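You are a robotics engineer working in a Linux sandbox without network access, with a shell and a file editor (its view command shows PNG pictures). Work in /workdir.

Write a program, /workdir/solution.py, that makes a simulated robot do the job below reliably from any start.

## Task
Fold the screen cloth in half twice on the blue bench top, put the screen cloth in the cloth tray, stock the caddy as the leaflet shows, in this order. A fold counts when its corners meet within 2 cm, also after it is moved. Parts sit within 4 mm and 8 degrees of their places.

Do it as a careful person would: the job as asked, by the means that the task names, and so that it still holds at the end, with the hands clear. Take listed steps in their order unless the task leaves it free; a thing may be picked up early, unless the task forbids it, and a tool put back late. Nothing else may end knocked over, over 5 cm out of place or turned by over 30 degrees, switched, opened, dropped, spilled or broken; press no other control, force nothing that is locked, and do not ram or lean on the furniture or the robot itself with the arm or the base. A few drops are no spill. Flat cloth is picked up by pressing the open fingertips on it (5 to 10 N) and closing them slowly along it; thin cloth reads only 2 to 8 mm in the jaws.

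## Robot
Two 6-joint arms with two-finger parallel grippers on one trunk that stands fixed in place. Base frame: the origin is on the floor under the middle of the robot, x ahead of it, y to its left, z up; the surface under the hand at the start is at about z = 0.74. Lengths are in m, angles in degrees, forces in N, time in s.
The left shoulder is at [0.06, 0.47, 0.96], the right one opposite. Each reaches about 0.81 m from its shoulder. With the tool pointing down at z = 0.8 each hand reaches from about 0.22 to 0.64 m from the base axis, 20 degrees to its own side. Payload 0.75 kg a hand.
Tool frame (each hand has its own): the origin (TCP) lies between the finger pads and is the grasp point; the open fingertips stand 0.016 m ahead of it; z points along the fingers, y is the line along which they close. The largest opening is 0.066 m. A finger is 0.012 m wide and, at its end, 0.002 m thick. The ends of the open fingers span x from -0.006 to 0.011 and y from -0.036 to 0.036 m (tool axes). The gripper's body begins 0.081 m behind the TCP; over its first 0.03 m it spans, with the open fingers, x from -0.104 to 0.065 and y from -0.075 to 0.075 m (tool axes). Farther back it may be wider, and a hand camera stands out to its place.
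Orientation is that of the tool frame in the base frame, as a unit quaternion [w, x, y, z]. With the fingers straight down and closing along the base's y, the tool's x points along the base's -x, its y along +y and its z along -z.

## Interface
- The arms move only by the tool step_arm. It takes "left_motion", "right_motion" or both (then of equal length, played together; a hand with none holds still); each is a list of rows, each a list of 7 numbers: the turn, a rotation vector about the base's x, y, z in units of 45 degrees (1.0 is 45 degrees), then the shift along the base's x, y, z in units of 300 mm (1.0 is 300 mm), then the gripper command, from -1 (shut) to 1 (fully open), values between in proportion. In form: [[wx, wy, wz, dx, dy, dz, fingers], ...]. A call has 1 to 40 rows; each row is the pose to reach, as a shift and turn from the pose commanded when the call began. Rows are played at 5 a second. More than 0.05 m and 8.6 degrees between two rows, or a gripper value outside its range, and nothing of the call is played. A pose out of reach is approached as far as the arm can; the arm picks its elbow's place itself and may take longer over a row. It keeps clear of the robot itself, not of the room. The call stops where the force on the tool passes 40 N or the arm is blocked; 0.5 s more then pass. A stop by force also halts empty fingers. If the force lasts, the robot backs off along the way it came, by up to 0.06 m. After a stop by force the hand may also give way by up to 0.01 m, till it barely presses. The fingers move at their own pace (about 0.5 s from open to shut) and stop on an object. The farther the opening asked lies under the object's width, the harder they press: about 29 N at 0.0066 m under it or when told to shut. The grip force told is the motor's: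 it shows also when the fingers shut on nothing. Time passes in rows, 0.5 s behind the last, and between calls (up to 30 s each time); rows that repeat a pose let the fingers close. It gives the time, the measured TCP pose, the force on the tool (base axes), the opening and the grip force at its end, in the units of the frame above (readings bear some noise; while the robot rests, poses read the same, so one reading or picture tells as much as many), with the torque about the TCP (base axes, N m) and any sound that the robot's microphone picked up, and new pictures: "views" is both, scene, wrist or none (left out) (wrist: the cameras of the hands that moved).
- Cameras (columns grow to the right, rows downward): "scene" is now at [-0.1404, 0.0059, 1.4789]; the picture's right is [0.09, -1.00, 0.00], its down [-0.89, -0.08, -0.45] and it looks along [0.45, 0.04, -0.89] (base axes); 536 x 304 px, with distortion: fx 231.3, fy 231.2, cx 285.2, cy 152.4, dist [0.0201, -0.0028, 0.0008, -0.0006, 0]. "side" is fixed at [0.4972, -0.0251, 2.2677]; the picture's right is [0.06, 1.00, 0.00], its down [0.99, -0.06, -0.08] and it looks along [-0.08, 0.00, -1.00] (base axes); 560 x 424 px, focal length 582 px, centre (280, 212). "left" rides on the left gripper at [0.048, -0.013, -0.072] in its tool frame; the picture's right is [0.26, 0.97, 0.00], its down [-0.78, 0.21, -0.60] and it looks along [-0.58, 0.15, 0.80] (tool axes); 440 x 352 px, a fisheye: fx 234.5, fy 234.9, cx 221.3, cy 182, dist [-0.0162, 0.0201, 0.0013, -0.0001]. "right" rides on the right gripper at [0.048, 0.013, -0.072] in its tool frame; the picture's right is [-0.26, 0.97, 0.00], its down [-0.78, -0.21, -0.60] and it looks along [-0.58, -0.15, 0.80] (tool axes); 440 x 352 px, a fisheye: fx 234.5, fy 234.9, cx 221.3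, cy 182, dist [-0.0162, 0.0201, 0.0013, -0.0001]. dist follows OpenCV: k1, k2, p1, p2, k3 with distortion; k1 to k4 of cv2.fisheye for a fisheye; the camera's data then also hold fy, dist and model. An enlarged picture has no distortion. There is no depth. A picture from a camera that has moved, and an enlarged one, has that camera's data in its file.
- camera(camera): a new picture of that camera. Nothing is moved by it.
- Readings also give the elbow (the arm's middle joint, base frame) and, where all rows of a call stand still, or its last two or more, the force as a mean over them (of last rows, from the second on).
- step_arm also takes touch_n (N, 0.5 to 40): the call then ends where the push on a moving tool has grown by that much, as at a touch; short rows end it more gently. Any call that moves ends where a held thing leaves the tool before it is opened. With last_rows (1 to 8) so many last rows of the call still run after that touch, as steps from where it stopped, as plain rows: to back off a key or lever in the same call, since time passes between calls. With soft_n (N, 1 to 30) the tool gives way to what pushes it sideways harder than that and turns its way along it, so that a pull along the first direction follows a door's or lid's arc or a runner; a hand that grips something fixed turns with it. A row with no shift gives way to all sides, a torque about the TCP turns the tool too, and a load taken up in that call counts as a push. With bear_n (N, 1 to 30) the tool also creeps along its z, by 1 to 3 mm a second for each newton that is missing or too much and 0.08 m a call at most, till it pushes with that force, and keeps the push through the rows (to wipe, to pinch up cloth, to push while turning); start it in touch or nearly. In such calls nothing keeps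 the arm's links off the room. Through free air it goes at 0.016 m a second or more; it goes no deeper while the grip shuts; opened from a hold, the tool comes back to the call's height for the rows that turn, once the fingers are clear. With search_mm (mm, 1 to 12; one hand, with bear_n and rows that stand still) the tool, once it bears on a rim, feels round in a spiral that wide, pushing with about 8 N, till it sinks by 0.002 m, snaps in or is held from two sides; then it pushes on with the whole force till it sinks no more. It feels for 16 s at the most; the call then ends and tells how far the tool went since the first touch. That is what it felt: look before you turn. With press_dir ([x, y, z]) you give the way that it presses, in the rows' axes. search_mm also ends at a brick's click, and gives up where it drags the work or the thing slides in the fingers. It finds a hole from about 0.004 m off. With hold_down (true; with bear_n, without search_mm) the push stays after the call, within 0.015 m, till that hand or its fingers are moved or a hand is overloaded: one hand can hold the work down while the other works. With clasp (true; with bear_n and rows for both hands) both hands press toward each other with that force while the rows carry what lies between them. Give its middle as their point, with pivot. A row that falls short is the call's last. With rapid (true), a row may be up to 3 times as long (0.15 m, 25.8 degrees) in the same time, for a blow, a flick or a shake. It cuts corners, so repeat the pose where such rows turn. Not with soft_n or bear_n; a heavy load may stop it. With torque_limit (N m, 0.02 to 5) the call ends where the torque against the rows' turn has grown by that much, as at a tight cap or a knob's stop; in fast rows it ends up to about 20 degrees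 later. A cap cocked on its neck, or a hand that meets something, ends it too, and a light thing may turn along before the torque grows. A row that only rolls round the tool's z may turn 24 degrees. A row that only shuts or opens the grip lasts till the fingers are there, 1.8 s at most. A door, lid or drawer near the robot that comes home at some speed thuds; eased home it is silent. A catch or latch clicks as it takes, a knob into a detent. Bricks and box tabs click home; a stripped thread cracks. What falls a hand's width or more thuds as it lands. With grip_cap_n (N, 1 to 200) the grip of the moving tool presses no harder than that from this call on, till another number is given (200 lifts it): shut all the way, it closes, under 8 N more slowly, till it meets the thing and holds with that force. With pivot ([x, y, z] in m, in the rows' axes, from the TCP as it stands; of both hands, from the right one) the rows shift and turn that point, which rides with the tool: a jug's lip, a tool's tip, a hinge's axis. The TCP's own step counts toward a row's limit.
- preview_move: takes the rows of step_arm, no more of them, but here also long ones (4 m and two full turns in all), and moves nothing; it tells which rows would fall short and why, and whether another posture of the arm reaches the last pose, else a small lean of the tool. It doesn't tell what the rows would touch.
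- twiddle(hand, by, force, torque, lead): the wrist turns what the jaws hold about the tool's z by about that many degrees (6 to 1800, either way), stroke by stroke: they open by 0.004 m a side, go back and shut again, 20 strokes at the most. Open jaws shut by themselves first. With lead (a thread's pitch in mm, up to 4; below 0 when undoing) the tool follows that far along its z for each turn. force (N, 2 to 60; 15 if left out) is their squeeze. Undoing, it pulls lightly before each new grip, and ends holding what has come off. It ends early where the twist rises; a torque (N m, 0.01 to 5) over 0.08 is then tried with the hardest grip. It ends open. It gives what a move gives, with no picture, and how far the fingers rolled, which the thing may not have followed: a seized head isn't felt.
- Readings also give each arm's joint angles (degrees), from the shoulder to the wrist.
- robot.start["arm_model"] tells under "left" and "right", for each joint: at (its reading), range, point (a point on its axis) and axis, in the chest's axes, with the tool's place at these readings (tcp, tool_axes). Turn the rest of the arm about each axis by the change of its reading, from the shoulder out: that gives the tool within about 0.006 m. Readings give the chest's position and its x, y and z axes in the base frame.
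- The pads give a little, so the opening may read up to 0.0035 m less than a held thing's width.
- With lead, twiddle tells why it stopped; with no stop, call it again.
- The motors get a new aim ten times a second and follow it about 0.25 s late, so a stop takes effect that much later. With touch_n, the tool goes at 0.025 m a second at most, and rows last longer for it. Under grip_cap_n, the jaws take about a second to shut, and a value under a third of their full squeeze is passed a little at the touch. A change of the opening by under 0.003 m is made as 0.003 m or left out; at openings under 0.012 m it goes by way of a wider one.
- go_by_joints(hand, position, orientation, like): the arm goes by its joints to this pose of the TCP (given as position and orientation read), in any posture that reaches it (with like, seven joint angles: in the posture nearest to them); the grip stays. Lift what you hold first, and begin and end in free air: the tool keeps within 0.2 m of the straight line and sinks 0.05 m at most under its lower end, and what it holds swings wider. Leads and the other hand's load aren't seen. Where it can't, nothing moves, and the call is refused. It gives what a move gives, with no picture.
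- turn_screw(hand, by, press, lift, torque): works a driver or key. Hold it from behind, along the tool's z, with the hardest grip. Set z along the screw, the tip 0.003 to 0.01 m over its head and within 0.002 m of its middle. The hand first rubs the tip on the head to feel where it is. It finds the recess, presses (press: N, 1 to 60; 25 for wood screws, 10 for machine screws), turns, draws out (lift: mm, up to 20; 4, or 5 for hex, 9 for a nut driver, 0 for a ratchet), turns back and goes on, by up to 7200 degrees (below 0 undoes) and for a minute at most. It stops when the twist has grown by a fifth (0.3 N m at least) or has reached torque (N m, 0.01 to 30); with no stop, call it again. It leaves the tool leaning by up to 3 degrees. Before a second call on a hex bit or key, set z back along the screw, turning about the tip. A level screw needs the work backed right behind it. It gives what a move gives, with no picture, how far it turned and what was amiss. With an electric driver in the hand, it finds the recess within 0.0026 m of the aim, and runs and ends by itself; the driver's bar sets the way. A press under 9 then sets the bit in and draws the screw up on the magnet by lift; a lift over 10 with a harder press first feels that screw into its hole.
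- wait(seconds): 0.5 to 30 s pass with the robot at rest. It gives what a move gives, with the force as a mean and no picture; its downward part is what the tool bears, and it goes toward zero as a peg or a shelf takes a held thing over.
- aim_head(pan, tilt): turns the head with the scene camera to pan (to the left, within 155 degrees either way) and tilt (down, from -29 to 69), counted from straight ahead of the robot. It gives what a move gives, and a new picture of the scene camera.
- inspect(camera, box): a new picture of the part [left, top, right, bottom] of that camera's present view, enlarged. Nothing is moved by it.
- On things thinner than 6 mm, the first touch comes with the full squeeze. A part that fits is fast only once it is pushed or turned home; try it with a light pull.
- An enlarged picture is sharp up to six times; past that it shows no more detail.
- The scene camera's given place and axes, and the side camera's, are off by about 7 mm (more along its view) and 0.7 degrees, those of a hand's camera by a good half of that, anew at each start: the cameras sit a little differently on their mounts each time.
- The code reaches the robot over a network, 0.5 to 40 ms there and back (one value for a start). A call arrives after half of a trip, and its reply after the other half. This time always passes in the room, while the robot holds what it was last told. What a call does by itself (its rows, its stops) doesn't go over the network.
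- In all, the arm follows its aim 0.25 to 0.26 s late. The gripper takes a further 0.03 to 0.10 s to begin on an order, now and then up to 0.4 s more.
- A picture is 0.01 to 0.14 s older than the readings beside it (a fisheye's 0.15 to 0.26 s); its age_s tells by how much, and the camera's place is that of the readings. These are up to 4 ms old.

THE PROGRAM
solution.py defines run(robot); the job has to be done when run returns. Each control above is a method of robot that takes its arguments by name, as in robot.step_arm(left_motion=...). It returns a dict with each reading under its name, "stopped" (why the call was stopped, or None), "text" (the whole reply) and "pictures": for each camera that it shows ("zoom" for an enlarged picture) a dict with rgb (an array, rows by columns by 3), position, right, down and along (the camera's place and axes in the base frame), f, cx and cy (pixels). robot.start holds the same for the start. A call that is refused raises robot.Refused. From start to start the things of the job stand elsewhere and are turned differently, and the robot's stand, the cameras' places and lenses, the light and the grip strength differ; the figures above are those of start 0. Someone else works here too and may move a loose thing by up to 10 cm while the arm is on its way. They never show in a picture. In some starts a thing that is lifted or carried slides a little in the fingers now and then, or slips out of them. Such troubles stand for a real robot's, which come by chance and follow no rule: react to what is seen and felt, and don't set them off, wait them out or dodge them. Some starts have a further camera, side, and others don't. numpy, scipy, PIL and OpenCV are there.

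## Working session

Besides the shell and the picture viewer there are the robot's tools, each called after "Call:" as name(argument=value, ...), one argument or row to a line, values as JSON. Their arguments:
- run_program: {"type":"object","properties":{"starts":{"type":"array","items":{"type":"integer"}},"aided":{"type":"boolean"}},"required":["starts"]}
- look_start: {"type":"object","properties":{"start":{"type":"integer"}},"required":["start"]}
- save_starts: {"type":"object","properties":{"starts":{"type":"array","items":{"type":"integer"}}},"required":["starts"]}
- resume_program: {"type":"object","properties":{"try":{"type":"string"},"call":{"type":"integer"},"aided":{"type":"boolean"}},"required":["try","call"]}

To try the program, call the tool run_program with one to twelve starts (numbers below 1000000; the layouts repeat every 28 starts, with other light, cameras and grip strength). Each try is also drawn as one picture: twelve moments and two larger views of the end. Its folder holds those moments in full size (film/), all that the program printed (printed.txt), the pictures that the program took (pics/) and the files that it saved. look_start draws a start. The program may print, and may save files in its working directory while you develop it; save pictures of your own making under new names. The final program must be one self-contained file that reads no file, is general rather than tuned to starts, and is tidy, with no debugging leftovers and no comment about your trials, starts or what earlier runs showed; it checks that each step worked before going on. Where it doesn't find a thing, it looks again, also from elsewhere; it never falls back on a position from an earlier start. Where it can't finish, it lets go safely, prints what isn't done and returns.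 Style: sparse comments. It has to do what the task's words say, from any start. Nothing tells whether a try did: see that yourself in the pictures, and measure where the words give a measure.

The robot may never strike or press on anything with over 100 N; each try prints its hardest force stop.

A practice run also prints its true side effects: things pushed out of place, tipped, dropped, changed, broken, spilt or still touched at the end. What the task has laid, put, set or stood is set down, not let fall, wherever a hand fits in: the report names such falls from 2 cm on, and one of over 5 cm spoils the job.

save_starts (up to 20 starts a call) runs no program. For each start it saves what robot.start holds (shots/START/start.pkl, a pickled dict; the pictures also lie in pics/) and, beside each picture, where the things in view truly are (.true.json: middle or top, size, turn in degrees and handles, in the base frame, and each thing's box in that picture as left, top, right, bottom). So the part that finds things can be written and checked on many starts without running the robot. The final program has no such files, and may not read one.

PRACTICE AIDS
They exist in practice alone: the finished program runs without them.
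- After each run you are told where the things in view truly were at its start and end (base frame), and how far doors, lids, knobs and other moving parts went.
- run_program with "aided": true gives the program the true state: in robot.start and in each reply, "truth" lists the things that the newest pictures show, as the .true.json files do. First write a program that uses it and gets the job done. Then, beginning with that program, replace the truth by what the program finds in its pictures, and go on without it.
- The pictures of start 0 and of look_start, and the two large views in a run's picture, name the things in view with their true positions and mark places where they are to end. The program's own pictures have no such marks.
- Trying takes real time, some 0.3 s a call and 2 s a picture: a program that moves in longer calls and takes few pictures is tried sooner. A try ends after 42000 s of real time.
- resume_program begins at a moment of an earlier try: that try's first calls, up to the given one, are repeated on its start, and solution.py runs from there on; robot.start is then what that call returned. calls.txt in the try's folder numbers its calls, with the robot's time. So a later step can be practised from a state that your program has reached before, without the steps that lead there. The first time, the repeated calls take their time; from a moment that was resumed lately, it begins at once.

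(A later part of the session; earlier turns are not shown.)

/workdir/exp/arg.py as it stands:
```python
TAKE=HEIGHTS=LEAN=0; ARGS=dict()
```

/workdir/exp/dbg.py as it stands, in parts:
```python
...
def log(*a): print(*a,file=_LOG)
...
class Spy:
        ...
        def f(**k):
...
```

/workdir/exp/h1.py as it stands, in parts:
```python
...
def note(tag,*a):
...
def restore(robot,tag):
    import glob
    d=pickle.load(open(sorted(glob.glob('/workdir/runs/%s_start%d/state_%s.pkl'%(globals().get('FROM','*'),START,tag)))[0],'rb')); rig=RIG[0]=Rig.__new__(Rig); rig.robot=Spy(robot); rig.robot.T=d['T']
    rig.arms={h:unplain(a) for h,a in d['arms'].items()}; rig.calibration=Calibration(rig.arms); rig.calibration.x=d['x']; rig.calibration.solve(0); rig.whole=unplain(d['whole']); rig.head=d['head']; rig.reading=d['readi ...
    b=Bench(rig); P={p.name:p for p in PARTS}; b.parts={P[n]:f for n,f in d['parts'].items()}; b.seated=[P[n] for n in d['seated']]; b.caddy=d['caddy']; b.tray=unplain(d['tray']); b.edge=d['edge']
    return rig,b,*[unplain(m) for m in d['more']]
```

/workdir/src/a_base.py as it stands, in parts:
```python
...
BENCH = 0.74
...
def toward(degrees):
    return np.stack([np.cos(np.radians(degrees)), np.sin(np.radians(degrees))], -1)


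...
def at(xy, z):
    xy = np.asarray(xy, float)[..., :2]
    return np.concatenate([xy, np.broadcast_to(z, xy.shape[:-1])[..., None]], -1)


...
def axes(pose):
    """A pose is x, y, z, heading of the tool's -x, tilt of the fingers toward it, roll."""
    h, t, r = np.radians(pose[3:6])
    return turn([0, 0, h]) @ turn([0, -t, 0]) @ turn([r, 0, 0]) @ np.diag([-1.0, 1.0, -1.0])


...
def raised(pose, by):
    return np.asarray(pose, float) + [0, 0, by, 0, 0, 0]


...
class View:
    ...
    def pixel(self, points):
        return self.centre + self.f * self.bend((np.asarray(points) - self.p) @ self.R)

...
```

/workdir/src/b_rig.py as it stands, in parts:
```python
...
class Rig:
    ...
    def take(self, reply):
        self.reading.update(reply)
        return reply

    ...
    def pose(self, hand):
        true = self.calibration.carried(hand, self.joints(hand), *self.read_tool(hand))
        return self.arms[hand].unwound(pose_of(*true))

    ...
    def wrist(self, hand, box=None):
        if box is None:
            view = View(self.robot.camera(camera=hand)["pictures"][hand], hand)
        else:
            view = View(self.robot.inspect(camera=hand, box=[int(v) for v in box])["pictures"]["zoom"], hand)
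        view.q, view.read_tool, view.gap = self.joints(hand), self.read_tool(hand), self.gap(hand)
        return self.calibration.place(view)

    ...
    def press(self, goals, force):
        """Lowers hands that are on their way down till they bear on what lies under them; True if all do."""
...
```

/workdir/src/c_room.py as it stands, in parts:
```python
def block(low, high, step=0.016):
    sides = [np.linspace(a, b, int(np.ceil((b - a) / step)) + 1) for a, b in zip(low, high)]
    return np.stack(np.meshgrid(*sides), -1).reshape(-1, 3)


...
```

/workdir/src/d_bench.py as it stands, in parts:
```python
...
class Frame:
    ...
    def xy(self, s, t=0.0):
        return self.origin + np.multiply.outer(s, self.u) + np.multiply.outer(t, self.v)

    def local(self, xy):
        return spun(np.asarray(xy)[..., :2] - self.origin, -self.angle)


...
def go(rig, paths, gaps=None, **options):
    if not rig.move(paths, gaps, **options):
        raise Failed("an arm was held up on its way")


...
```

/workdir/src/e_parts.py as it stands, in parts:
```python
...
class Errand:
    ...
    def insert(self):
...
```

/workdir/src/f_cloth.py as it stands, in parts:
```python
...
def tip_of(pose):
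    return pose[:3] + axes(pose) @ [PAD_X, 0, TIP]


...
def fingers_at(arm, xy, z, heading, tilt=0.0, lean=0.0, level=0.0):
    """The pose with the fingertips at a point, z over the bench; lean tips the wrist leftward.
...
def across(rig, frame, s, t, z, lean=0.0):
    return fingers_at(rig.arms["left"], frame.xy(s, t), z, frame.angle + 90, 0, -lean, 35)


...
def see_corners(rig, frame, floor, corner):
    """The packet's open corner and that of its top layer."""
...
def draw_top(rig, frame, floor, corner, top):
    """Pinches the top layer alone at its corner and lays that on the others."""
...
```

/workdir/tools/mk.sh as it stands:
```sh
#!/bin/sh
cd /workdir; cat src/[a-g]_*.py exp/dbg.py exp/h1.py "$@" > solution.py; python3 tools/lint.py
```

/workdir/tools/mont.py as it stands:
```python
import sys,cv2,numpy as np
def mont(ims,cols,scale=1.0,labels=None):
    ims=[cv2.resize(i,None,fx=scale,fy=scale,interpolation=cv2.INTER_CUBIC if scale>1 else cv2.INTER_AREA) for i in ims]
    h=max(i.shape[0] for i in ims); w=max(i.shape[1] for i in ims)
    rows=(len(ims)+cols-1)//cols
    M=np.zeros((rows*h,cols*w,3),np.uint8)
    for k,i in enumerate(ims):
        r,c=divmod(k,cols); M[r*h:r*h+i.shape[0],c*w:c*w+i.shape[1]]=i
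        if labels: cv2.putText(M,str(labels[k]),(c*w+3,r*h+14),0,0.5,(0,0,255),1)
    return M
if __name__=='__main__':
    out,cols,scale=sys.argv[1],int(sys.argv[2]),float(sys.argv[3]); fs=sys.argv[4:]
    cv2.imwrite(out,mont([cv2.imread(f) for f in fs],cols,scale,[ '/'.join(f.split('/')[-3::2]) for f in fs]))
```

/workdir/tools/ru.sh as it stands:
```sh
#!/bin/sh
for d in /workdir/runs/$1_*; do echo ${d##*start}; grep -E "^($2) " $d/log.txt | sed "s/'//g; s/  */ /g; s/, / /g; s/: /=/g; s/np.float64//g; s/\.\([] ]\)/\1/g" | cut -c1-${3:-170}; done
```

View /tmp/m.png

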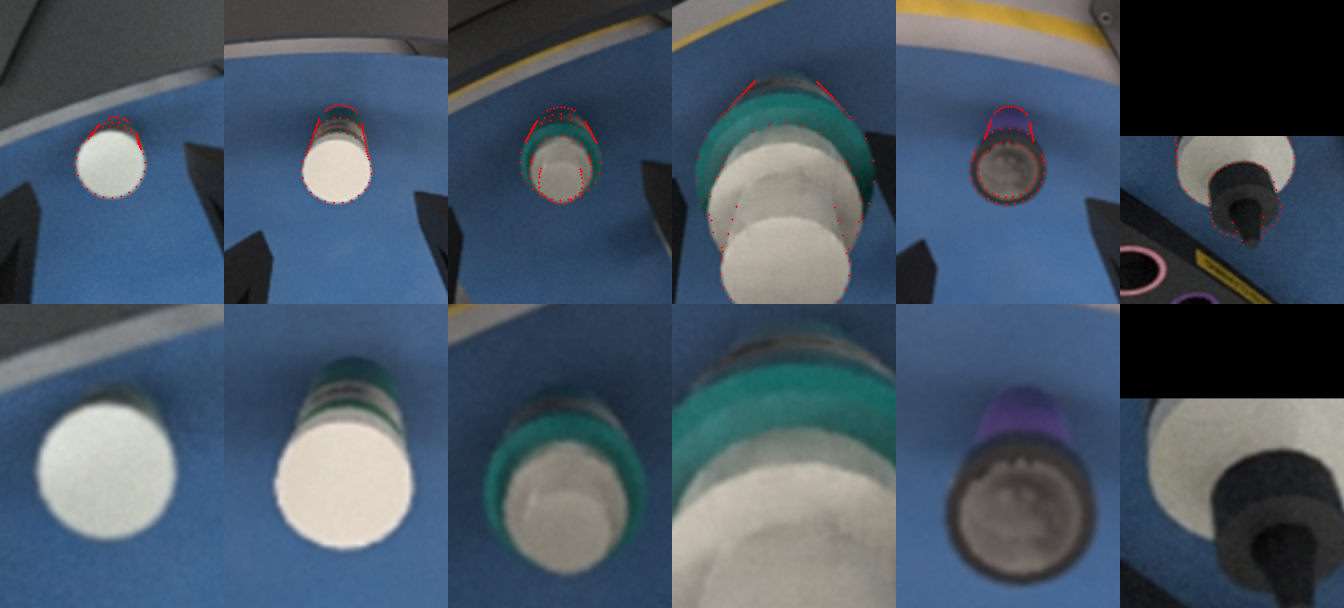

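```bash
cd /workdir && sh tools/ru.sh 074 'C (f1|far|f2|tap|seen|pinched|down)' 150
```

```text
116
C f1 #72 (2 8 1) (0 1 2) c3,c2 (148 57) (-149 66) [-148.8 67.8] [151.9 66 ] [nan 8.2]
C far #87 (-1 8 0) (-2 -4 4) c3,c2 (106 61) (-4 63) [109.3 66 ] [107.8 68.9]
C f2 #94 (-2 7 1) (-1 5 17) (-4 2 21) max 21 top 23 c3 (105 65 1) 
C tap #100 (-2 7 2) (5 6 12) (6 4 15) max 17 top 20 c3 (105 65 0) 
C seen #103 (-2 7 2) (5 6 12) (6 4 15) max 17 top 20 c3 (105 65 0) [109.6 71.2] [-0.5 0 ] 1.8
C down #118 (2 4 2) (1 3 13) (0 0 15) max 15 top 44 c3 (66 71 4) 4.1
C seen #124 (1 4 2) (-0 3 12) (0 0 15) max 15 top 27 c3 (67 71 4) [68.8 72.3] [-2.5 -0.5] 1.1
120
C f1 #77 (1 7 1) (0 2 2) c3,c2 (147 62) (-150 67) [-150.2 70.5] [150.7 70.2] [nan 2.8]
C far #91 (-1 7 1) (-7 -1 8) c3,c2 (92 65) (-15 67) [94 70.2] [95 71.4]
C f2 #98 (-2 6 2) (2 4 16) (-4 -1 22) max 22 top 23 c3 (89 74 0) 
C tap #104 (-2 6 2) (5 5 9) (2 2 15) max 15 top 21 c3 (89 74 0) 
C seen #107 (-2 6 2) (5 5 9) (2 2 15) max 15 top 21 c3 (89 74 0) [95 78.4] [-3.5 -0.5] 0.0
C down #122 (-0 6 1) (2 4 10) (-12 3 15) max 19 top 41 c3 (73 76 4) 10.1
C seen #128 (-0 6 1) (3 4 10) (-11 3 14) max 18 top 23 c3 (73 76 4) [77.3 78 ] [-13.5 -1.2] 0.0
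C pinched #135 (-0 5 2) (3 4 9) (-19 -6 22) max 30 top 40 c3 (57 84 4) 2.5
C seen #141 (-0 5 2) (4 4 5) (-1 2 8) max 8 top 23 c3 (61 85 4) [67 86] [-6 -2.2] 0.0
121
C f1 #57 (4 4 2) (3 6 2) c3,c2 (148 65) (-150 63) [-148.3 70.8] [153.1 71.2] [nan 2.5]
C far #71 (1 5 2) (-2 -1 8) c3,c2 (91 69) (-14 66) [96.4 71.2] [95.3 73.3]
C f2 #78 (0 6 1) (17 6 12) (12 3 18) max 22 top 20 c3 (89 72 0) 
C tap #83 (0 6 1) (17 6 12) (12 3 18) max 22 top 20 c3 (89 72 0) 
C seen #86 (0 6 1) (17 6 12) (12 3 18) max 22 top 20 c3 (89 72 0) [103.8 76.8] [-1 -0.5] 8.5
C down #101 (2 5 2) (16 3 12) (13 1 17) max 21 top 35 c3 (70 63 4) 4.5
C seen #107 (1 4 2) (16 3 12) (12 0 17) max 21 top 27 c3 (69 64 4) [85 66.5] [-3.5 -0.5] 5.1
123
C f1 #63 (7 7 1) (5 3 2) c3,c2 (144 59) (-154 65) [-152.9 69.3] [152.5 68 ] [nan 3.6]
C far #77 (1 10 -1) (-7 -1 9) c3,c2 (113 62) (5 67) [117.6 68 ] [117.5 72.3]
C f2 #84 (1 11 0) (12 12 13) (2 7 20) max 21 top 23 c3 (113 62 0) 
C tap #90 (2 11 0) (14 11 11) (7 7 17) max 21 top 23 c3 (112 62 0) 
C seen #93 (2 11 0) (14 11 11) (7 7 17) max 21 top 23 c3 (112 62 0) [125.3 72.8] [-7 -1] 7.8
C down #108 (1 9 1) (-1 14 10) (-4 11 16) max 20 top 38 c3 (65 71 4) 5.2
C seen #114 (1 8 0) (-2 12 10) (-5 10 15) max 19 top 29 c3 (53 73 4) [54.8 83.8] [-7 -2.5] 4.7
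124
C f1 #54 (5 12 0) (5 12 2) c3,c2 (145 56) (-153 57) [-150.4 69.6] [150.3 69.2] [nan 0.6]
C far #68 (0 13 0) (3 7 30) c3,c2 (125 60) (20 60) [128.3 69.2] [129.9 71.6]
C f2 #75 (1 11 1) (12 8 3) (-0 -2 19) max 22 top 21 c3 (125 60 0) 
C tap #82 (2 11 1) (12 8 3) (4 -1 16) max 19 top 21 c3 (125 60 0) 
C seen #85 (2 11 1) (12 8 3) (4 -1 16) max 19 top 21 c3 (125 60 0) [139.9 65.6] [-9 2] 10.0
C down #112 (5 7 1) (10 5 3) (3 -1 16) max 17 top 45 c3 (61 65 4) 4.0
C seen #118 (5 7 1) (10 5 3) (3 -1 16) max 17 top 26 c3 (59 65 4) [71.3 71 ] [-8 0] 6.0
125
C f1 #59 (6 5 2) (5 6 2) c3,c2 (144 62) (-155 65) [-153.8 71.9] [151.2 67.7] [nan 6]
C far #73 (1 5 1) (-7 2 6) c3,c2 (131 63) (27 63) [138.8 67.7] [134.9 66.7]
C f2 #80 (1 5 2) (-2 -0 15) (-8 -7 19) max 23 top 22 c3 (131 63 0) 
C tap #86 (1 5 1) (1 0 10) (-4 -5 15) max 19 top 23 c3 (131 63 0) 
C seen #89 (1 5 1) (1 0 10) (-4 -5 15) max 19 top 23 c3 (131 63 0) [131.1 67.2] [-6.7 0 ] 0.0
C down #104 (5 1 2) (5 -1 9) (-0 -6 15) max 16 top 47 c3 (67 67 4) 3.9
C seen #110 (5 1 2) (6 -1 9) (-0 -6 15) max 16 top 26 c3 (67 67 4) [73.5 66.5] [-5.8 0.5] 0.0
126
129
C f1 #54 (5 4 2) (4 3 2) c3,c2 (148 62) (-149 65) [-148.7 70.2] [154.6 68 ] [nan 6.1]
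C far #68 (-1 5 1) (-2 3 7) c3,c2 (83 74) (-8 64) [98 68] [86 77.5]
C f2 #75 (-1 5 1) (11 3 14) (3 -1 21) max 21 top 22 c3 (84 75 0) 
C tap #80 (-2 6 1) (11 3 14) (2 2 19) max 19 top 21 c3 (84 75 0) 
C seen #83 (-2 6 1) (11 3 14) (2 2 19) max 19 top 21 c3 (84 75 0) [93.5 77 ] [-5.5 0.5] 7.5
C down #98 (1 3 2) (10 0 15) (2 2 19) max 19 top 42 c3 (71 52 4) 3.6
C seen #104 (2 3 2) (11 0 15) (2 2 19) max 19 top 26 c3 (66 53 4) [74 56] [-6.5 0.8] 4.5
132
C f1 #56 (4 8 1) (4 4 2) c3,c2 (144 63) (-154 65) [-151 69.6] [149.6 70.7] [nan 1.9]
C far #70 (-1 9 1) (-8 1 8) c3,c2 (88 59) (-17 66) [93 70.7] [91.5 66 ]
C f2 #77 (-0 7 1) (9 4 8) (10 -14 24) max 33 top 28 c3 (87 64 0) 
C tap #84 (0 7 1) (10 4 6) (12 -14 23) max 33 top 28 c3 (86 64 0) 
C seen #87 (0 7 1) (10 4 6) (12 -14 23) max 33 top 28 c3 (86 64 0) [99.5 66 ] [-0.3 1 ] 8.0
C down #102 (1 6 1) (12 4 8) (9 -4 19) max 22 top 43 c3 (55 68 4) 3.9
C seen #108 (1 6 1) (12 3 8) (9 -4 19) max 22 top 29 c3 (53 69 4) [65.5 71.8] [-4.5 1.5] 4.8
133
C f1 #79 (3 7 1) (3 2 2) c3,c2 (141 63) (-157 62) [-154.5 66.5] [145.2 71.6] [nan 1.6]
C far #94 (-1 9 1) (-1 -2 4) c3,c2 (75 66) (-42 63) [77.2 71.6] [78.2 74.5]
C f2 #101 (-1 9 2) (-2 5 21) (-9 2 24) max 26 top 25 c3 (75 66 0) 
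C tap #107 (-1 9 1) (5 6 13) (1 6 15) max 16 top 20 c3 (75 66 0) 
C seen #110 (-1 9 1) (5 6 13) (1 6 15) max 16 top 20 c3 (75 66 0) [79.2 72.3] [-5 0] 1.0
C down #125 (3 4 2) (5 4 12) (1 3 16) max 16 top 45 c3 (67 60 4) 3.8
C seen #131 (3 4 2) (4 3 13) (-1 3 17) max 17 top 27 c3 (64 60 4) [68.5 64.3] [-6 1] 0.6
137
C f1 #57 (10 -2 2) (1 18 19) c3,c2 (86 71) (-171 89) None None [nan nan]
139
C f1 #56 (6 5 2) (4 7 2) c3,c2 (147 62) (-150 63) [-149.9 70.5] [155 68.6] [nan 5.7]
C far #70 (-1 7 1) (-8 2 7) c3,c2 (114 62) (16 64) [121.2 68.6] [116.1 69 ]
C f2 #77 (0 6 1) (5 3 14) (-4 -2 19) max 20 top 21 c3 (113 63 0) 
C tap #84 (0 6 1) (8 2 10) (4 -1 14) max 15 top 21 c3 (113 63 0) 
C seen #87 (0 6 1) (8 2 10) (4 -1 14) max 15 top 21 c3 (113 63 0) [120.6 67.5] [-4.5 0.5] 4.5
C down #102 (3 3 2) (6 -1 9) (-2 -3 16) max 16 top 46 c3 (68 69 4) 3.8
C seen #108 (3 2 2) (6 -1 9) (-2 -4 16) max 17 top 28 c3 (63 69 4) [68.3 68.5] [-8 0.5] 2.7
```

```bash
cd /workdir && grep -H "SAVE" runs/074_*/log.txt | sed 's/runs.074_//; s/.log.txt//' | tr '\n' ';'; cat exp/e47.py; cat tools/arg.sh; cat > exp/e48.py <<'E'
FROM='074'
def run(robot):
    rig,bench,frame,corner,overhang=restore(robot,'packet')
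    note("cloth",frame,"start")
    rim,top=see_corners(rig,frame,0.0,corner)
    def tap(s,t,force,secs):
        def finger(h): return across(rig,frame,top[0]-s,top[1]-t,h)
        go(rig,{"left":finger(0.05)},{"left":0.0})
        go(rig,{"left":[finger(0.028),finger(0.011)]},pace=0.006)
        rig.press({"left":finger(0.005)},force)
        if secs: rig.take(rig.robot.wait(seconds=secs))
        off=np.r_[frame.local(tip_of(rig.pose("left")))-top,tip_of(rig.pose("left"))[2]-BENCH]
        note("cloth",frame,"on",off,rig.reading['left_force'][2])
        go(rig,{"left":raised(rig.pose("left"),0.05)},pace=0.012)
        note("cloth",frame,"tap")
    tap(0.003,0.004,4,0)
    tap(0.003,0.004,10,10)
    rig.take(rig.robot.wait(seconds=20)); note("cloth",frame,"wait")
    rim,top=see_corners(rig,frame,0.0,corner)
    draw_top(rig,frame,0.0,rim-0.7*overhang*U,top)
    note("cloth",frame,"drawn")
E
sh tools/mk.sh exp/e48.py
```

```text
start116:SAVE packet 105;start116:SAVE tray 122;start120:SAVE packet 109;start120:SAVE tray 126;start121:SAVE packet 88;start121:SAVE tray 105;start123:SAVE packet 95;start123:SAVE tray 112;start124:SAVE packet 87;start124:SAVE tray 116;start125:SAVE packet 91;start125:SAVE tray 108;start129:SAVE packet 85;start129:SAVE tray 102;start132:SAVE packet 89;start132:SAVE tray 106;start133:SAVE packet 112;start133:SAVE tray 129;start139:SAVE packet 89;start139:SAVE tray 106;def run(robot):
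    rig,bench,frame,corner=restore(robot,'packet')[:4]
    frame=lay_in_tray(rig,bench,frame,corner)
    even_up(rig, frame, TRAY_FLOOR, np.array([0.074, 0.068]), 0.002)
#!/bin/sh
cd /workdir; f=$1; shift; echo "TAKE=HEIGHTS=LEAN=0; ARGS=dict($*)" > exp/arg.py; tools/mk.sh exp/$f.py exp/arg.py
```

Call:
resume_program(
  try="074_start129",
  call=85,
  aided=true,
)

```text
start 129: the program ran to its end; ended at 215 s after 34 calls; force stops 0; side effects: none; picture: runs/075_start129/film.png
truly, at the start (base frame, m): screen cloth middle [0.397, 0.068, 0.741], its own corners [[0.251, 0.221, 0.741], [0.243, -0.077, 0.741], [0.542, -0.08, 0.742], [0.548, 0.209, 0.741]], 100% lying open; blue bench top top [0.535, 0.025, 0.74], turned -90.0 degrees; cloth tray inside top [0.385, 0.36, 0.744], turned -90.0 degrees; cleaning caddy middle [0.518, -0.411, 0.754], turned -89.0 degrees; solvent bottle middle [0.387, -0.519, 0.793], turned 156.0 degrees; screen spray middle [0.293, -0.296, 0.794], turned 68.0 degrees; finger cot tube middle [0.39, -0.396, 0.775], turned -9.0 degrees; air blower middle [0.233, -0.199, 0.794], turned 111.0 degrees; swab tube middle [0.442, -0.143, 0.783], turned 63.0 degrees; lens brush middle [0.293, -0.406, 0.78], turned -78.0 degrees; inspection torch middle [0.352, -0.225, 0.782], turned -46.0 degrees; sticker tub middle [0.233, -0.339, 0.769], turned -1.0 degrees; cloth tray middle [0.385, 0.36, 0.752], turned -90.0 degrees
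truly, at the end (base frame, m): screen cloth middle [0.454, 0.128, 0.744], its own corners [[0.49, 0.214, 0.743], [0.508, 0.213, 0.748], [0.496, 0.219, 0.755], [0.492, 0.208, 0.741]], 27% lying open; blue bench top top [0.535, 0.025, 0.74], turned -90.0 degrees; cloth tray inside top [0.385, 0.36, 0.744], turned -90.0 degrees; cleaning caddy middle [0.518, -0.411, 0.754], turned -89.0 degrees; solvent bottle middle [0.387, -0.519, 0.793], turned 156.0 degrees; screen spray middle [0.293, -0.296, 0.794], turned 68.0 degrees; finger cot tube middle [0.39, -0.396, 0.775], turned -9.0 degrees; air blower middle [0.233, -0.199, 0.794], turned 111.0 degrees; swab tube middle [0.442, -0.143, 0.783], turned 63.0 degrees; lens brush middle [0.293, -0.406, 0.78], turned -78.0 degrees; inspection torch middle [0.352, -0.225, 0.782], turned -46.0 degrees; sticker tub middle [0.233, -0.339, 0.769], turned -1.0 degrees; cloth tray middle [0.385, 0.36, 0.752], turned -90.0 degrees; pack of surface wipes middle [0.805, 0.225, 0.766], turned -93.0 degrees; box of nitrile gloves middle [0.795, 0.495, 0.773], turned -88.0 degrees; red lead middle [0.342, -0.915, 0.742]
```

Call:
resume_program(
  try="074_start121",
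  call=88,
  aided=true,
)

```text
start 121: the program ran to its end; ended at 217 s after 35 calls; force stops 0; side effects: none; picture: runs/076_start121/film.png
truly, at the start (base frame, m): screen cloth middle [0.484, 0.059, 0.741], its own corners [[0.342, 0.216, 0.741], [0.327, -0.082, 0.741], [0.625, -0.092, 0.742], [0.638, 0.196, 0.741]], 100% lying open; blue bench top top [0.585, 0.025, 0.74], turned -90.0 degrees; cloth tray inside top [0.435, 0.36, 0.744], turned -90.0 degrees; cleaning caddy middle [0.507, -0.409, 0.754], turned -89.0 degrees; solvent bottle middle [0.352, -0.357, 0.793], turned -1.0 degrees; screen spray middle [0.339, -0.222, 0.794], turned 50.0 degrees; finger cot tube middle [0.291, -0.343, 0.775], turned -10.0 degrees; air blower middle [0.602, -0.226, 0.794], turned 103.0 degrees; swab tube middle [0.274, -0.485, 0.783], turned -42.0 degrees; lens brush middle [0.284, -0.113, 0.78], turned 97.0 degrees; inspection torch middle [0.351, -0.512, 0.782], turned 6.0 degrees; sticker tub middle [0.36, -0.142, 0.769], turned -89.0 degrees; cloth tray middle [0.435, 0.36, 0.752], turned -90.0 degrees
truly, at the end (base frame, m): screen cloth middle [0.473, 0.129, 0.744], its own corners [[0.503, 0.214, 0.743], [0.525, 0.221, 0.744], [0.51, 0.219, 0.753], [0.503, 0.208, 0.741]], 28% lying open; blue bench top top [0.585, 0.025, 0.74], turned -90.0 degrees; cloth tray inside top [0.435, 0.36, 0.744], turned -90.0 degrees; cleaning caddy middle [0.507, -0.409, 0.754], turned -89.0 degrees; solvent bottle middle [0.352, -0.357, 0.793], turned -1.0 degrees; screen spray middle [0.339, -0.222, 0.794], turned 50.0 degrees; finger cot tube middle [0.291, -0.343, 0.775], turned -10.0 degrees; air blower middle [0.602, -0.226,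 0.794], turned 103.0 degrees; swab tube middle [0.274, -0.485, 0.783], turned -42.0 degrees; lens brush middle [0.284, -0.113, 0.78], turned 97.0 degrees; inspection torch middle [0.351, -0.512, 0.782], turned 6.0 degrees; sticker tub middle [0.36, -0.142, 0.769], turned -89.0 degrees; cloth tray middle [0.435, 0.36, 0.752], turned -90.0 degrees; pack of surface wipes middle [0.855, 0.225, 0.766], turned -93.0 degrees; red lead middle [0.392, -0.915, 0.742]; box of nitrile gloves middle [0.845, 0.495, 0.773], turned -88.0 degrees
```

```bash
cd /workdir && sh tools/ru.sh 075 'C|STOP' 150;  sh tools/ru.sh 076 'C|STOP' 150
```

```text
129
C start #0 (-2 6 1) (11 3 14) (2 2 19) max 19 top 21 c3 (84 75 0) 
C on #7 (-2 7 1) (16 4 0) (12 3 2) max 18 top 20 c3 (83 74 -1) [-2.7 -4.4 3.5] 9.5
C tap #9 (-2 6 1) (15 3 9) (9 2 14) max 19 top 20 c3 (84 75 0) 
C on #16 (-2 7 1) (15 4 0) (12 3 1) max 17 top 20 c3 (83 74 -1) [-2 -4.1 3.3] 14.7
C tap #18 (-2 6 1) (15 3 9) (9 3 14) max 19 top 20 c3 (84 75 0) 
C wait #20 (-2 6 1) (15 3 9) (9 3 14) max 19 top 20 c3 (84 75 0) 
C pinched #29 (-1 6 2) (17 1 7) (-13 1 48) max 51 top 49 c3 (82 76 0) 1.7
C drawn #33 (-1 6 2) (17 1 7) (6 10 14) max 19 top 22 c3 (82 76 0) 
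121
C start #0 (0 6 1) (17 6 12) (12 3 18) max 22 top 20 c3 (89 72 0) 
C on #8 (0 6 1) (19 7 -1) (19 5 0) max 20 top 20 c3 (88 73 0) [-3.8 -3.3 3.4] 7.1
C tap #10 (0 6 2) (20 7 8) (17 4 13) max 23 top 20 c3 (88 73 0) 
C on #17 (0 6 1) (21 6 -1) (20 5 0) max 21 top 19 c3 (88 73 0) [-1.6 -4.8 2.7] 14.8
C tap #19 (0 5 2) (21 6 8) (18 4 13) max 23 top 19 c3 (89 74 0) 
C wait #21 (0 5 2) (21 6 8) (18 4 13) max 23 top 19 c3 (89 74 0) 
C pinched #30 (1 6 2) (24 8 4) (-3 1 24) max 35 top 36 c3 (87 73 0) 2.6
C drawn #34 (1 6 2) (24 8 3) (9 9 12) max 26 top 23 c3 (87 73 0) 
```

```bash
cd /workdir && python3 - <<'E'
import cv2,sys,glob
sys.path.insert(0,'tools')
from mont import mont
ims=[]
for s,n in ((132,86),(129,82),(121,85),(116,102),(124,84),(123,92)):
    im=cv2.imread(f'runs/074_start{s}/s_{n:03d}l.png'); ims.append(im[20:220,110:330])
cv2.imwrite('/tmp/m.png',mont(ims,3,2.0))
E
```

```text
[ WARN:0@0.013] global loadsave.cpp:275 findDecoder imread_('runs/074_start132/s_086l.png'): can't open/read file: check file path/integrity
Traceback (most recent call last):
  File "<stdin>", line 6, in <module>
TypeError: 'NoneType' object is not subscriptable
```

View /tmp/m.png

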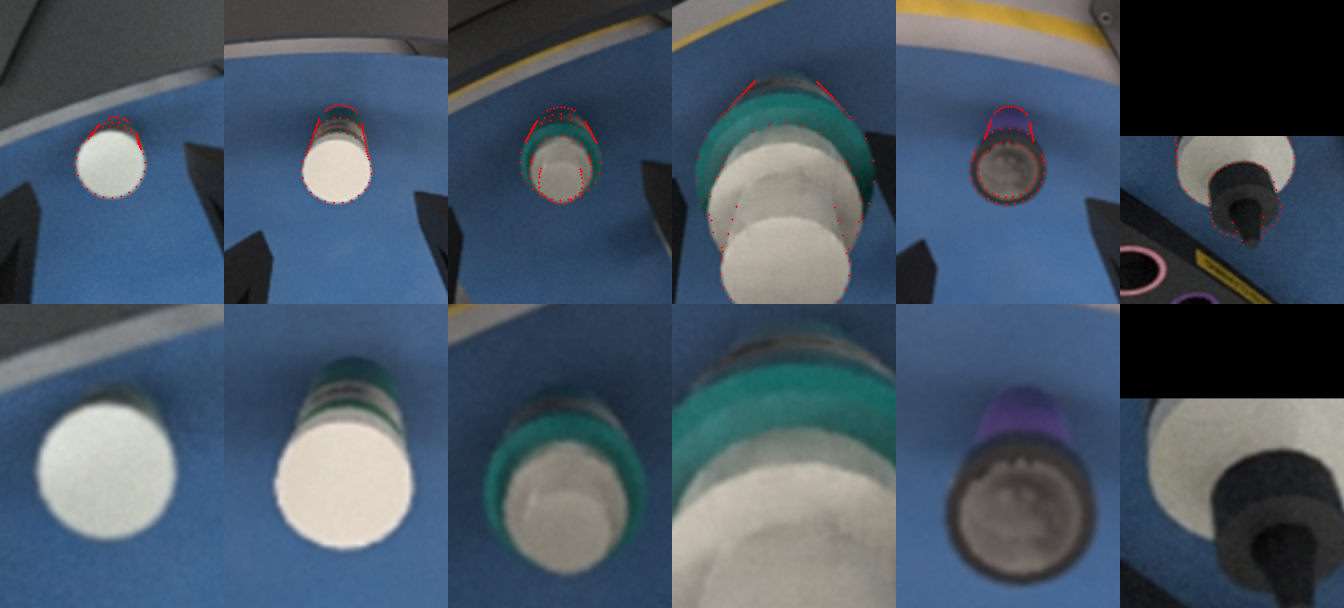

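```bash
cd /workdir && python3 - <<'E'
import cv2,sys,glob
sys.path.insert(0,'tools')
from mont import mont
ims=[]
for s,n in ((132,87),(129,83),(121,86),(116,103),(124,85),(123,93)):
    im=cv2.imread(f'runs/074_start{s}/s_{n-1:03d}l.png') if glob.glob(f'runs/074_start{s}/s_{n-1:03d}l.png') else cv2.imread(sorted(f for f in glob.glob(f'runs/074_start{s}/s_*l.png') if int(f[-8:-5])<=n)[-1]); ims.append(im[20:220,110:330])
cv2.imwrite('/tmp/m.png',mont(ims,3,2.0))
E
```

```text
(no output)
```

View /tmp/m.png

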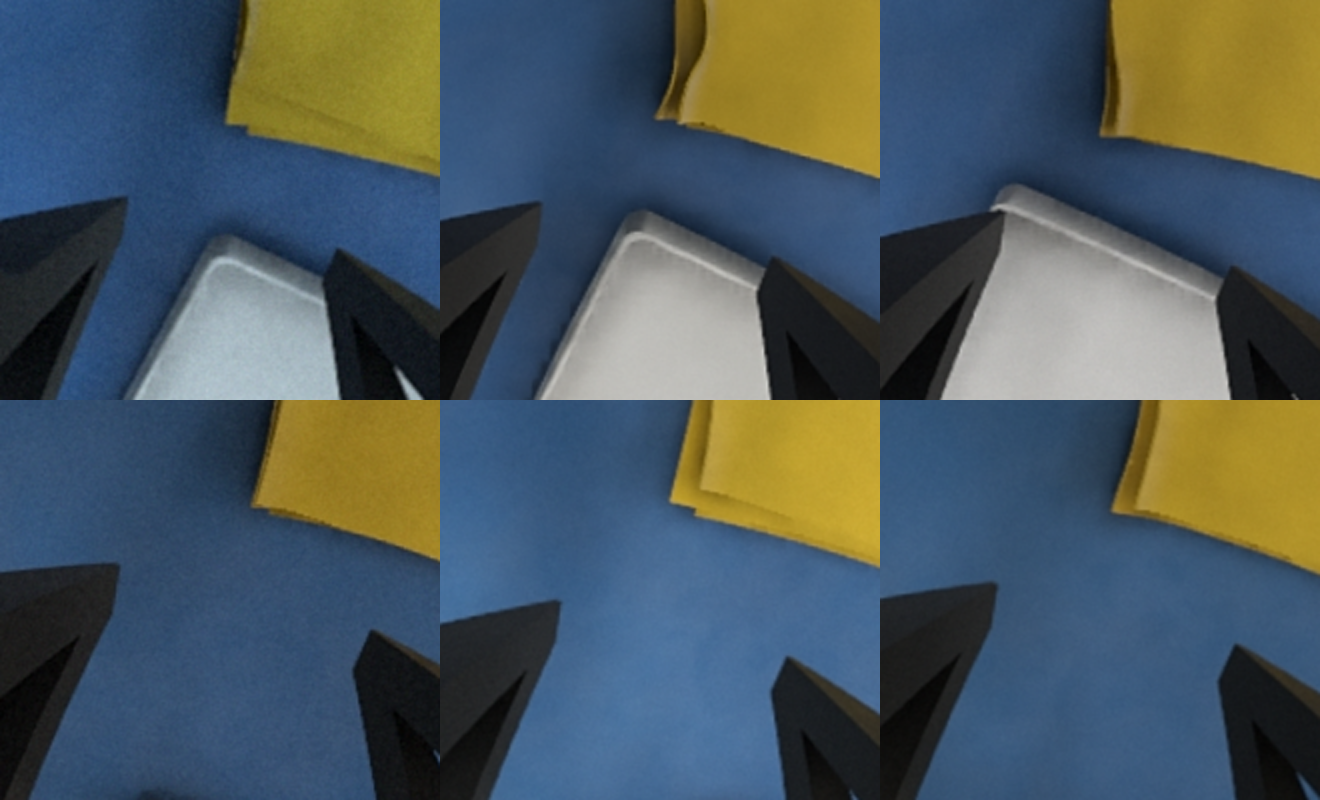

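```bash
cd /workdir && cat > exp/e48.py <<'E'
FROM='074'
def run(robot):
    rig,bench,frame,corner,overhang=restore(robot,'packet')
    note("cloth",frame,"start")
    rim,top=see_corners(rig,frame,0.0,corner)
    def tap(s,t,force,secs):
        def finger(h): return across(rig,frame,top[0]-s,top[1]-t,h)
        go(rig,{"left":finger(0.036)},{"left":0.0})
        go(rig,{"left":[finger(0.028),finger(0.011)]},pace=0.006)
        rig.press({"left":finger(0.005)},force)
        off=np.r_[frame.local(tip_of(rig.pose("left")))-top,tip_of(rig.pose("left"))[2]-BENCH]
        note("cloth",frame,"on",off,rig.reading['left_force'][2])
        go(rig,{"left":raised(rig.pose("left"),0.035)},pace=0.012)
        note("cloth",frame,"tap")
    tap(0.003,0.004,4,0)
    tap(0.003,0.016,4,0)
    tap(0.003,0.030,4,0)
    tap(0.003,0.045,4,0)
    tap(0.003,0.004,4,0)
    tap(0.018,0.004,4,0)
    tap(0.033,0.004,4,0)
E
sh tools/mk.sh exp/e48.py
```

```text
(no output)
```

Call:
resume_program(
  try="074_start132",
  call=89,
  aided=true,
)

```text
start 132: the program ran to its end; ended at 197 s after 54 calls; force stops 0; side effects: none; picture: runs/077_start132/film.png
truly, at the start (base frame, m): screen cloth middle [0.37, 0.07, 0.741], its own corners [[0.224, 0.223, 0.741], [0.217, -0.075, 0.741], [0.515, -0.077, 0.742], [0.52, 0.211, 0.741]], 100% lying open; blue bench top top [0.535, 0.025, 0.74], turned -90.0 degrees; cloth tray inside top [0.385, 0.36, 0.744], turned -90.0 degrees; cleaning caddy middle [0.467, -0.262, 0.754], turned 93.0 degrees; solvent bottle middle [0.257, -0.424, 0.793], turned 174.0 degrees; screen spray middle [0.313, -0.15, 0.794], turned 85.0 degrees; finger cot tube middle [0.232, -0.357, 0.775], turned 167.0 degrees; air blower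 middle [0.338, -0.209, 0.794], turned -83.0 degrees; swab tube middle [0.231, -0.295, 0.783], turned 140.0 degrees; lens brush middle [0.286, -0.298, 0.78], turned 160.0 degrees; inspection torch middle [0.346, -0.378, 0.782], turned -127.0 degrees; sticker tub middle [0.342, -0.321, 0.769], turned -13.0 degrees; cloth tray middle [0.385, 0.36, 0.752], turned -90.0 degrees; leaflet middle [0.695, -0.257, 0.873], turned -85.0 degrees
truly, at the end (base frame, m): screen cloth middle [0.469, 0.117, 0.745], its own corners [[0.504, 0.207, 0.742], [0.513, 0.208, 0.746], [0.522, 0.194, 0.761], [0.504, 0.2, 0.741]], 27% lying open; blue bench top top [0.535, 0.025, 0.74], turned -90.0 degrees; cloth tray inside top [0.385, 0.36, 0.744], turned -90.0 degrees; cleaning caddy middle [0.467, -0.262, 0.754], turned 93.0 degrees; solvent bottle middle [0.257, -0.424, 0.793], turned 174.0 degrees; screen spray middle [0.313, -0.15, 0.794], turned 85.0 degrees; finger cot tube middle [0.232, -0.357, 0.775], turned 167.0 degrees; air blower middle [0.338, -0.209, 0.794], turned -83.0 degrees; swab tube middle [0.231, -0.295, 0.783], turned 140.0 degrees; lens brush middle [0.286, -0.298, 0.78], turned 160.0 degrees; inspection torch middle [0.346, -0.378, 0.782], turned -127.0 degrees; sticker tub middle [0.342, -0.321, 0.769], turned -13.0 degrees; cloth tray middle [0.385, 0.36, 0.752], turned -90.0 degrees; pack of surface wipes middle [0.805, 0.225, 0.766], turned -93.0 degrees; box of nitrile gloves middle [0.795, 0.495, 0.773], turned -88.0 degrees; red lead middle [0.342, -0.915, 0.742]
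```

Call:
resume_program(
  try="074_start129",
  call=85,
  aided=true,
)

```text
start 129: the program ran to its end; ended at 199 s after 55 calls; force stops 0; side effects: none; picture: runs/078_start129/film.png
truly, at the start (base frame, m): screen cloth middle [0.397, 0.068, 0.741], its own corners [[0.251, 0.221, 0.741], [0.243, -0.077, 0.741], [0.542, -0.08, 0.742], [0.548, 0.209, 0.741]], 100% lying open; blue bench top top [0.535, 0.025, 0.74], turned -90.0 degrees; cloth tray inside top [0.385, 0.36, 0.744], turned -90.0 degrees; cleaning caddy middle [0.518, -0.411, 0.754], turned -89.0 degrees; solvent bottle middle [0.387, -0.519, 0.793], turned 156.0 degrees; screen spray middle [0.293, -0.296, 0.794], turned 68.0 degrees; finger cot tube middle [0.39, -0.396, 0.775], turned -9.0 degrees; air blower middle [0.233, -0.199, 0.794], turned 111.0 degrees; swab tube middle [0.442, -0.143, 0.783], turned 63.0 degrees; lens brush middle [0.293, -0.406, 0.78], turned -78.0 degrees; inspection torch middle [0.352, -0.225, 0.782], turned -46.0 degrees; sticker tub middle [0.233, -0.339, 0.769], turned -1.0 degrees; cloth tray middle [0.385, 0.36, 0.752], turned -90.0 degrees
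truly, at the end (base frame, m): screen cloth middle [0.455, 0.127, 0.744], its own corners [[0.49, 0.213, 0.742], [0.507, 0.215, 0.749], [0.501, 0.215, 0.754], [0.493, 0.208, 0.741]], 27% lying open; blue bench top top [0.535, 0.025, 0.74], turned -90.0 degrees; cloth tray inside top [0.385, 0.36, 0.744], turned -90.0 degrees; cleaning caddy middle [0.518, -0.411, 0.754], turned -89.0 degrees; solvent bottle middle [0.387, -0.519, 0.793], turned 156.0 degrees; screen spray middle [0.293, -0.296, 0.794], turned 68.0 degrees; finger cot tube middle [0.39, -0.396, 0.775], turned -9.0 degrees; air blower middle [0.233, -0.199, 0.794], turned 111.0 degrees; swab tube middle [0.442, -0.143, 0.783], turned 63.0 degrees; lens brush middle [0.293, -0.406, 0.78], turned -78.0 degrees; inspection torch middle [0.352, -0.225, 0.782], turned -46.0 degrees; sticker tub middle [0.233, -0.339, 0.769], turned -1.0 degrees; cloth tray middle [0.385, 0.36, 0.752], turned -90.0 degrees; pack of surface wipes middle [0.805, 0.225, 0.766], turned -93.0 degrees; red lead middle [0.342, -0.915, 0.742]; red power plug middle [0.49, -0.88, 0.745], turned -90.0 degrees
```

```bash
cd /workdir && sh tools/ru.sh 077 'C|STOP' 150;  sh tools/ru.sh 078 'C|STOP' 150
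```

```text
132
C start #0 (0 7 1) (10 4 6) (12 -14 23) max 33 top 28 c3 (86 64 0) 
C on #8 (1 7 1) (11 4 1) (17 -13 21) max 32 top 28 c3 (86 64 -1) [-3 -3.4 2.3] 8.1
C tap #10 (1 7 1) (11 5 6) (14 -13 22) max 31 top 28 c3 (86 64 0) 
C on #15 (1 7 2) (11 5 2) (23 -12 8) max 29 top 28 c3 (86 64 0) [ -3.2 -16 3.9] 6.6
C tap #17 (0 7 1) (10 5 5) (15 -12 21) max 31 top 28 c3 (86 64 0) 
C on #22 (0 7 2) (11 5 3) (22 -12 10) max 30 top 28 c3 (86 64 0) [ -4.5 -30.3 3.8] 10.3
C tap #24 (0 7 1) (10 5 5) (17 -12 20) max 31 top 28 c3 (86 64 0) 
C on #30 (0 7 1) (11 5 4) (23 -12 10) max 31 top 28 c3 (86 64 0) [ -4.5 -44.7 4.2] 8.4
C tap #32 (0 7 1) (10 5 5) (16 -11 20) max 30 top 28 c3 (86 64 0) 
C on #37 (1 7 1) (11 5 1) (23 -10 10) max 29 top 27 c3 (86 64 -1) [-3.6 -5.9 2.7] 6.4
C tap #39 (1 7 1) (11 5 5) (17 -11 20) max 30 top 27 c3 (86 64 0) 
C on #44 (1 7 1) (11 5 3) (16 -11 21) max 30 top 27 c3 (86 64 -1) [-19 -4.3 3.7] 6.8
C tap #46 (1 7 1) (11 5 5) (17 -10 20) max 30 top 27 c3 (86 64 0) 
C on #51 (0 7 1) (10 6 6) (16 -10 21) max 30 top 27 c3 (86 64 0) [-34.9 -3.2 3.9] 6.6
C tap #53 (1 7 1) (10 6 5) (16 -10 20) max 29 top 27 c3 (86 64 0) 
129
C start #0 (-2 6 1) (11 3 14) (2 2 19) max 19 top 21 c3 (84 75 0) 
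C on #8 (-2 7 1) (16 4 0) (11 5 2) max 18 top 20 c3 (83 74 -1) [-2.5 -4 4 ] 8.6
C tap #10 (-2 6 1) (14 3 9) (9 3 13) max 18 top 20 c3 (84 75 0) 
C on #16 (-2 6 1) (15 4 1) (11 4 2) max 17 top 20 c3 (84 75 -1) [ -2.5 -16 4.4] 8.0
C tap #18 (-2 6 1) (15 4 9) (9 4 13) max 19 top 21 c3 (83 75 0) 
C on #24 (-2 6 1) (16 4 1) (12 2 8) max 18 top 20 c3 (83 75 0) [ -2.7 -29 4.5] 8.8
C tap #26 (-2 6 1) (15 4 9) (10 4 13) max 19 top 20 c3 (83 75 0) 
C on #31 (-2 6 1) (17 2 5) (12 3 9) max 19 top 20 c3 (83 75 0) [ -1.9 -44.2 4.4] 8.3
C tap #33 (-2 6 1) (15 4 9) (10 4 12) max 19 top 20 c3 (83 75 0) 
C on #38 (-2 6 1) (16 4 0) (12 4 1) max 18 top 20 c3 (83 75 -1) [-2.7 -4.2 3.7] 7.9
C tap #40 (-2 6 1) (15 4 9) (10 4 12) max 19 top 20 c3 (83 75 0) 
C on #45 (-2 6 1) (15 4 9) (12 6 8) max 19 top 20 c3 (83 75 -1) [-18.5 -2.2 4.7] 7.5
C tap #47 (-2 6 1) (15 4 9) (10 5 12) max 19 top 20 c3 (83 75 0) 
C on #52 (-2 6 1) (15 4 9) (10 5 13) max 19 top 20 c3 (83 75 0) [-33.1 -3.9 4.7] 8.4
C tap #54 (-2 6 1) (15 4 8) (9 5 13) max 18 top 20 c3 (83 75 0) 
```

```bash
cd /workdir && cat runs/074_start132/log.txt | grep -E "^(C|N (land|near|plan|laid|pinch|hang))" | cut -c1-170 | head -14; python3 - <<'E'
import cv2,sys,glob
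sys.path.insert(0,'tools')
from mont import mont
d='runs/074_start132/'
print([f[-8:-4] for f in sorted(glob.glob(d+'s_0[5-9]*.png'))])
E
```

```text
N plan #34 [430.  121.5] 12.2 19.2 []
N pinch #47 [0.0024, 0.0024] [ 0.9 -1.6  1.   0.   0.5  0.4] [ 0.7  1.2 -1.1  0.2  0.5 -0.2]
N hang #50 (141 2 40) (146 3 39) (-150 17 44) (-152 12 36)
N laid #52 [0.0024, 0.0022]
C f1 #56 (4 8 1) (4 4 2) c3,c2 (144 63) (-154 65) [-151.    69.6] [149.6  70.7] [nan 1.9]
N near #59 [-151.4   67.7]
N land #64 [-5.6  3.7] None 4.7 2.6
C take #67 (-1 9 1) (-7 -0 8) c3,c2 (88 59) (-166 63) 5.2 68.7
C far #70 (-1 9 1) (-8 1 8) c3,c2 (88 59) (-17 66) [93.  70.7] [91.5 66. ]
C f2 #77 (-0 7 1) (9 4 8) (10 -14 24) max 33 top 28 c3 (87 64 0) 
C tap #84 (0 7 1) (10 4 6) (12 -14 23) max 33 top 28 c3 (86 64 0) 
C seen #87 (0 7 1) (10 4 6) (12 -14 23) max 33 top 28 c3 (86 64 0) [99.5 66. ] [-0.3  1. ] 8.0
N land #96 [-9.8 -6.1] -9.0 3.0 -5.4
C land #96 (0 7 1) (11 5 6) (12 -14 23) max 33 top 27 c3 (86 64 0) 
['051z', '056z', '057z', '059l', '064l', '067l', '068z', '070l', '071z', '078z', '085z', '087l', '088z', '091l', '096l', '097z', '099z']
```

```bash
cd /workdir && python3 - <<'E'
import cv2,sys,glob
sys.path.insert(0,'tools')
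from mont import mont
d='runs/074_start132/'
ims=[cv2.imread(d+'s_%s.png'%t) for t in ('064l','067l','070l')]
for f in (d+'s_071z.png',d+'s_078z.png','runs/077_start132/s_001z.png'):
    ims.append(cv2.imread(f)[:,60:500])
cv2.imwrite('/tmp/m.png',mont(ims,3,1.0))
E
```

```text
(no output)
```

View /tmp/m.png

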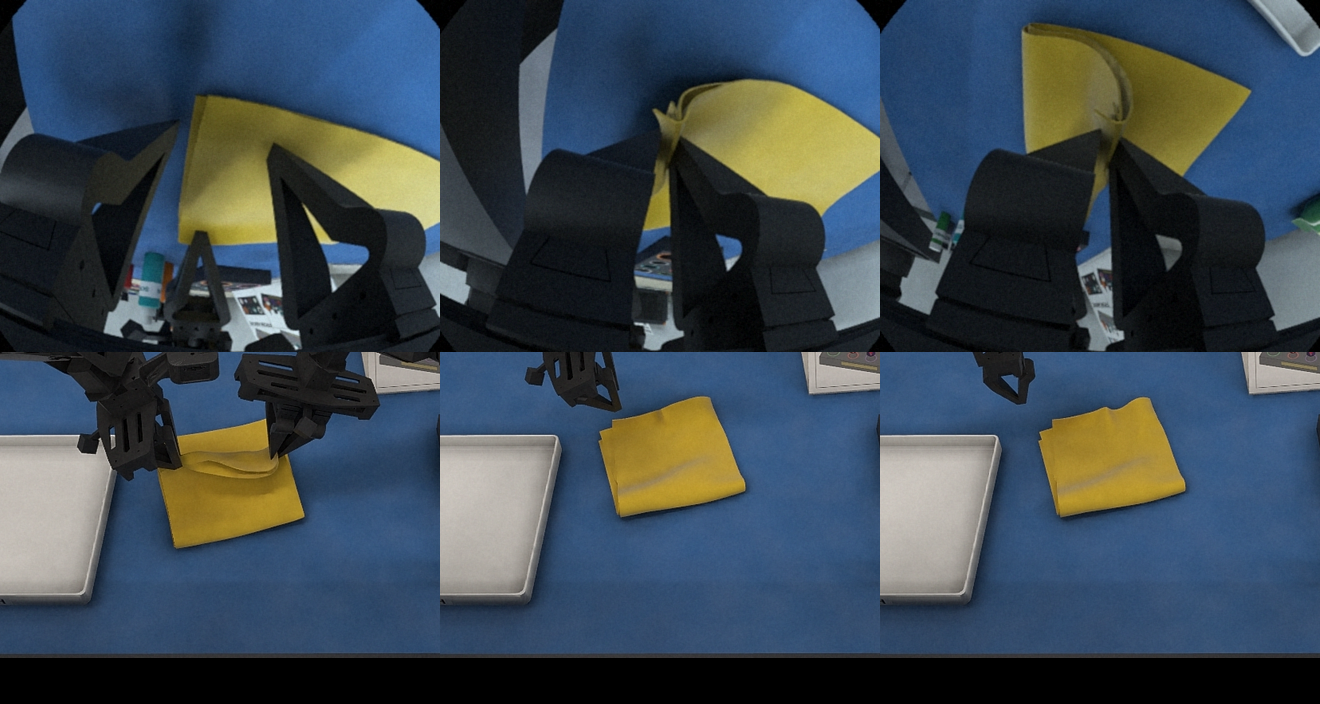

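```bash
cd /workdir
cat > exp/e49.py <<'E'
FROM='074'
def outside(rig,frame,floor,corner,out,height,turned=200):
    arm=rig.arms['left']; eye=at(frame.xy(*(corner+out)),BENCH+floor+height)
    for tilt in range(0,-40,-3):
        pass
    heading=frame.angle+turned
    pose=fingers_at(arm,eye[:2]+0.048*toward(heading),floor+height-0.088,heading)
    for _ in range(3):
        cam=pose[:3]+axes(pose)@[0.048,-0.013,-0.072]
        tip=tip_of(pose)+eye-cam
        pose=fingers_at(arm,tip[:2],tip[2]-BENCH,heading)
    go(rig,{'left':pose},{'left':0.06},rest=2)
    v=rig.wrist('left')
    px=v.pixel(at(frame.xy(*block([*(corner-0.05),0],[*(corner+0.03),0],9)[:,:2].T),BENCH+floor+0.01))
    z=rig.wrist('left',np.r_[px.min(0),px.max(0)].clip(0,[439,351,439,351]))
    log('view',rig.robot.n,pose.round(3),px.min(0),px.max(0))
def run(robot):
    rig,bench,frame,corner,overhang=restore(robot,'packet')
    note("cloth",frame,"start")
    for out,h in ((0.025,0.15),(0.05,0.14),(0.075,0.125)):
        outside(rig,frame,0.0,corner,out,h)
E
sh tools/mk.sh exp/e49.py
```

```text
(no output)
```

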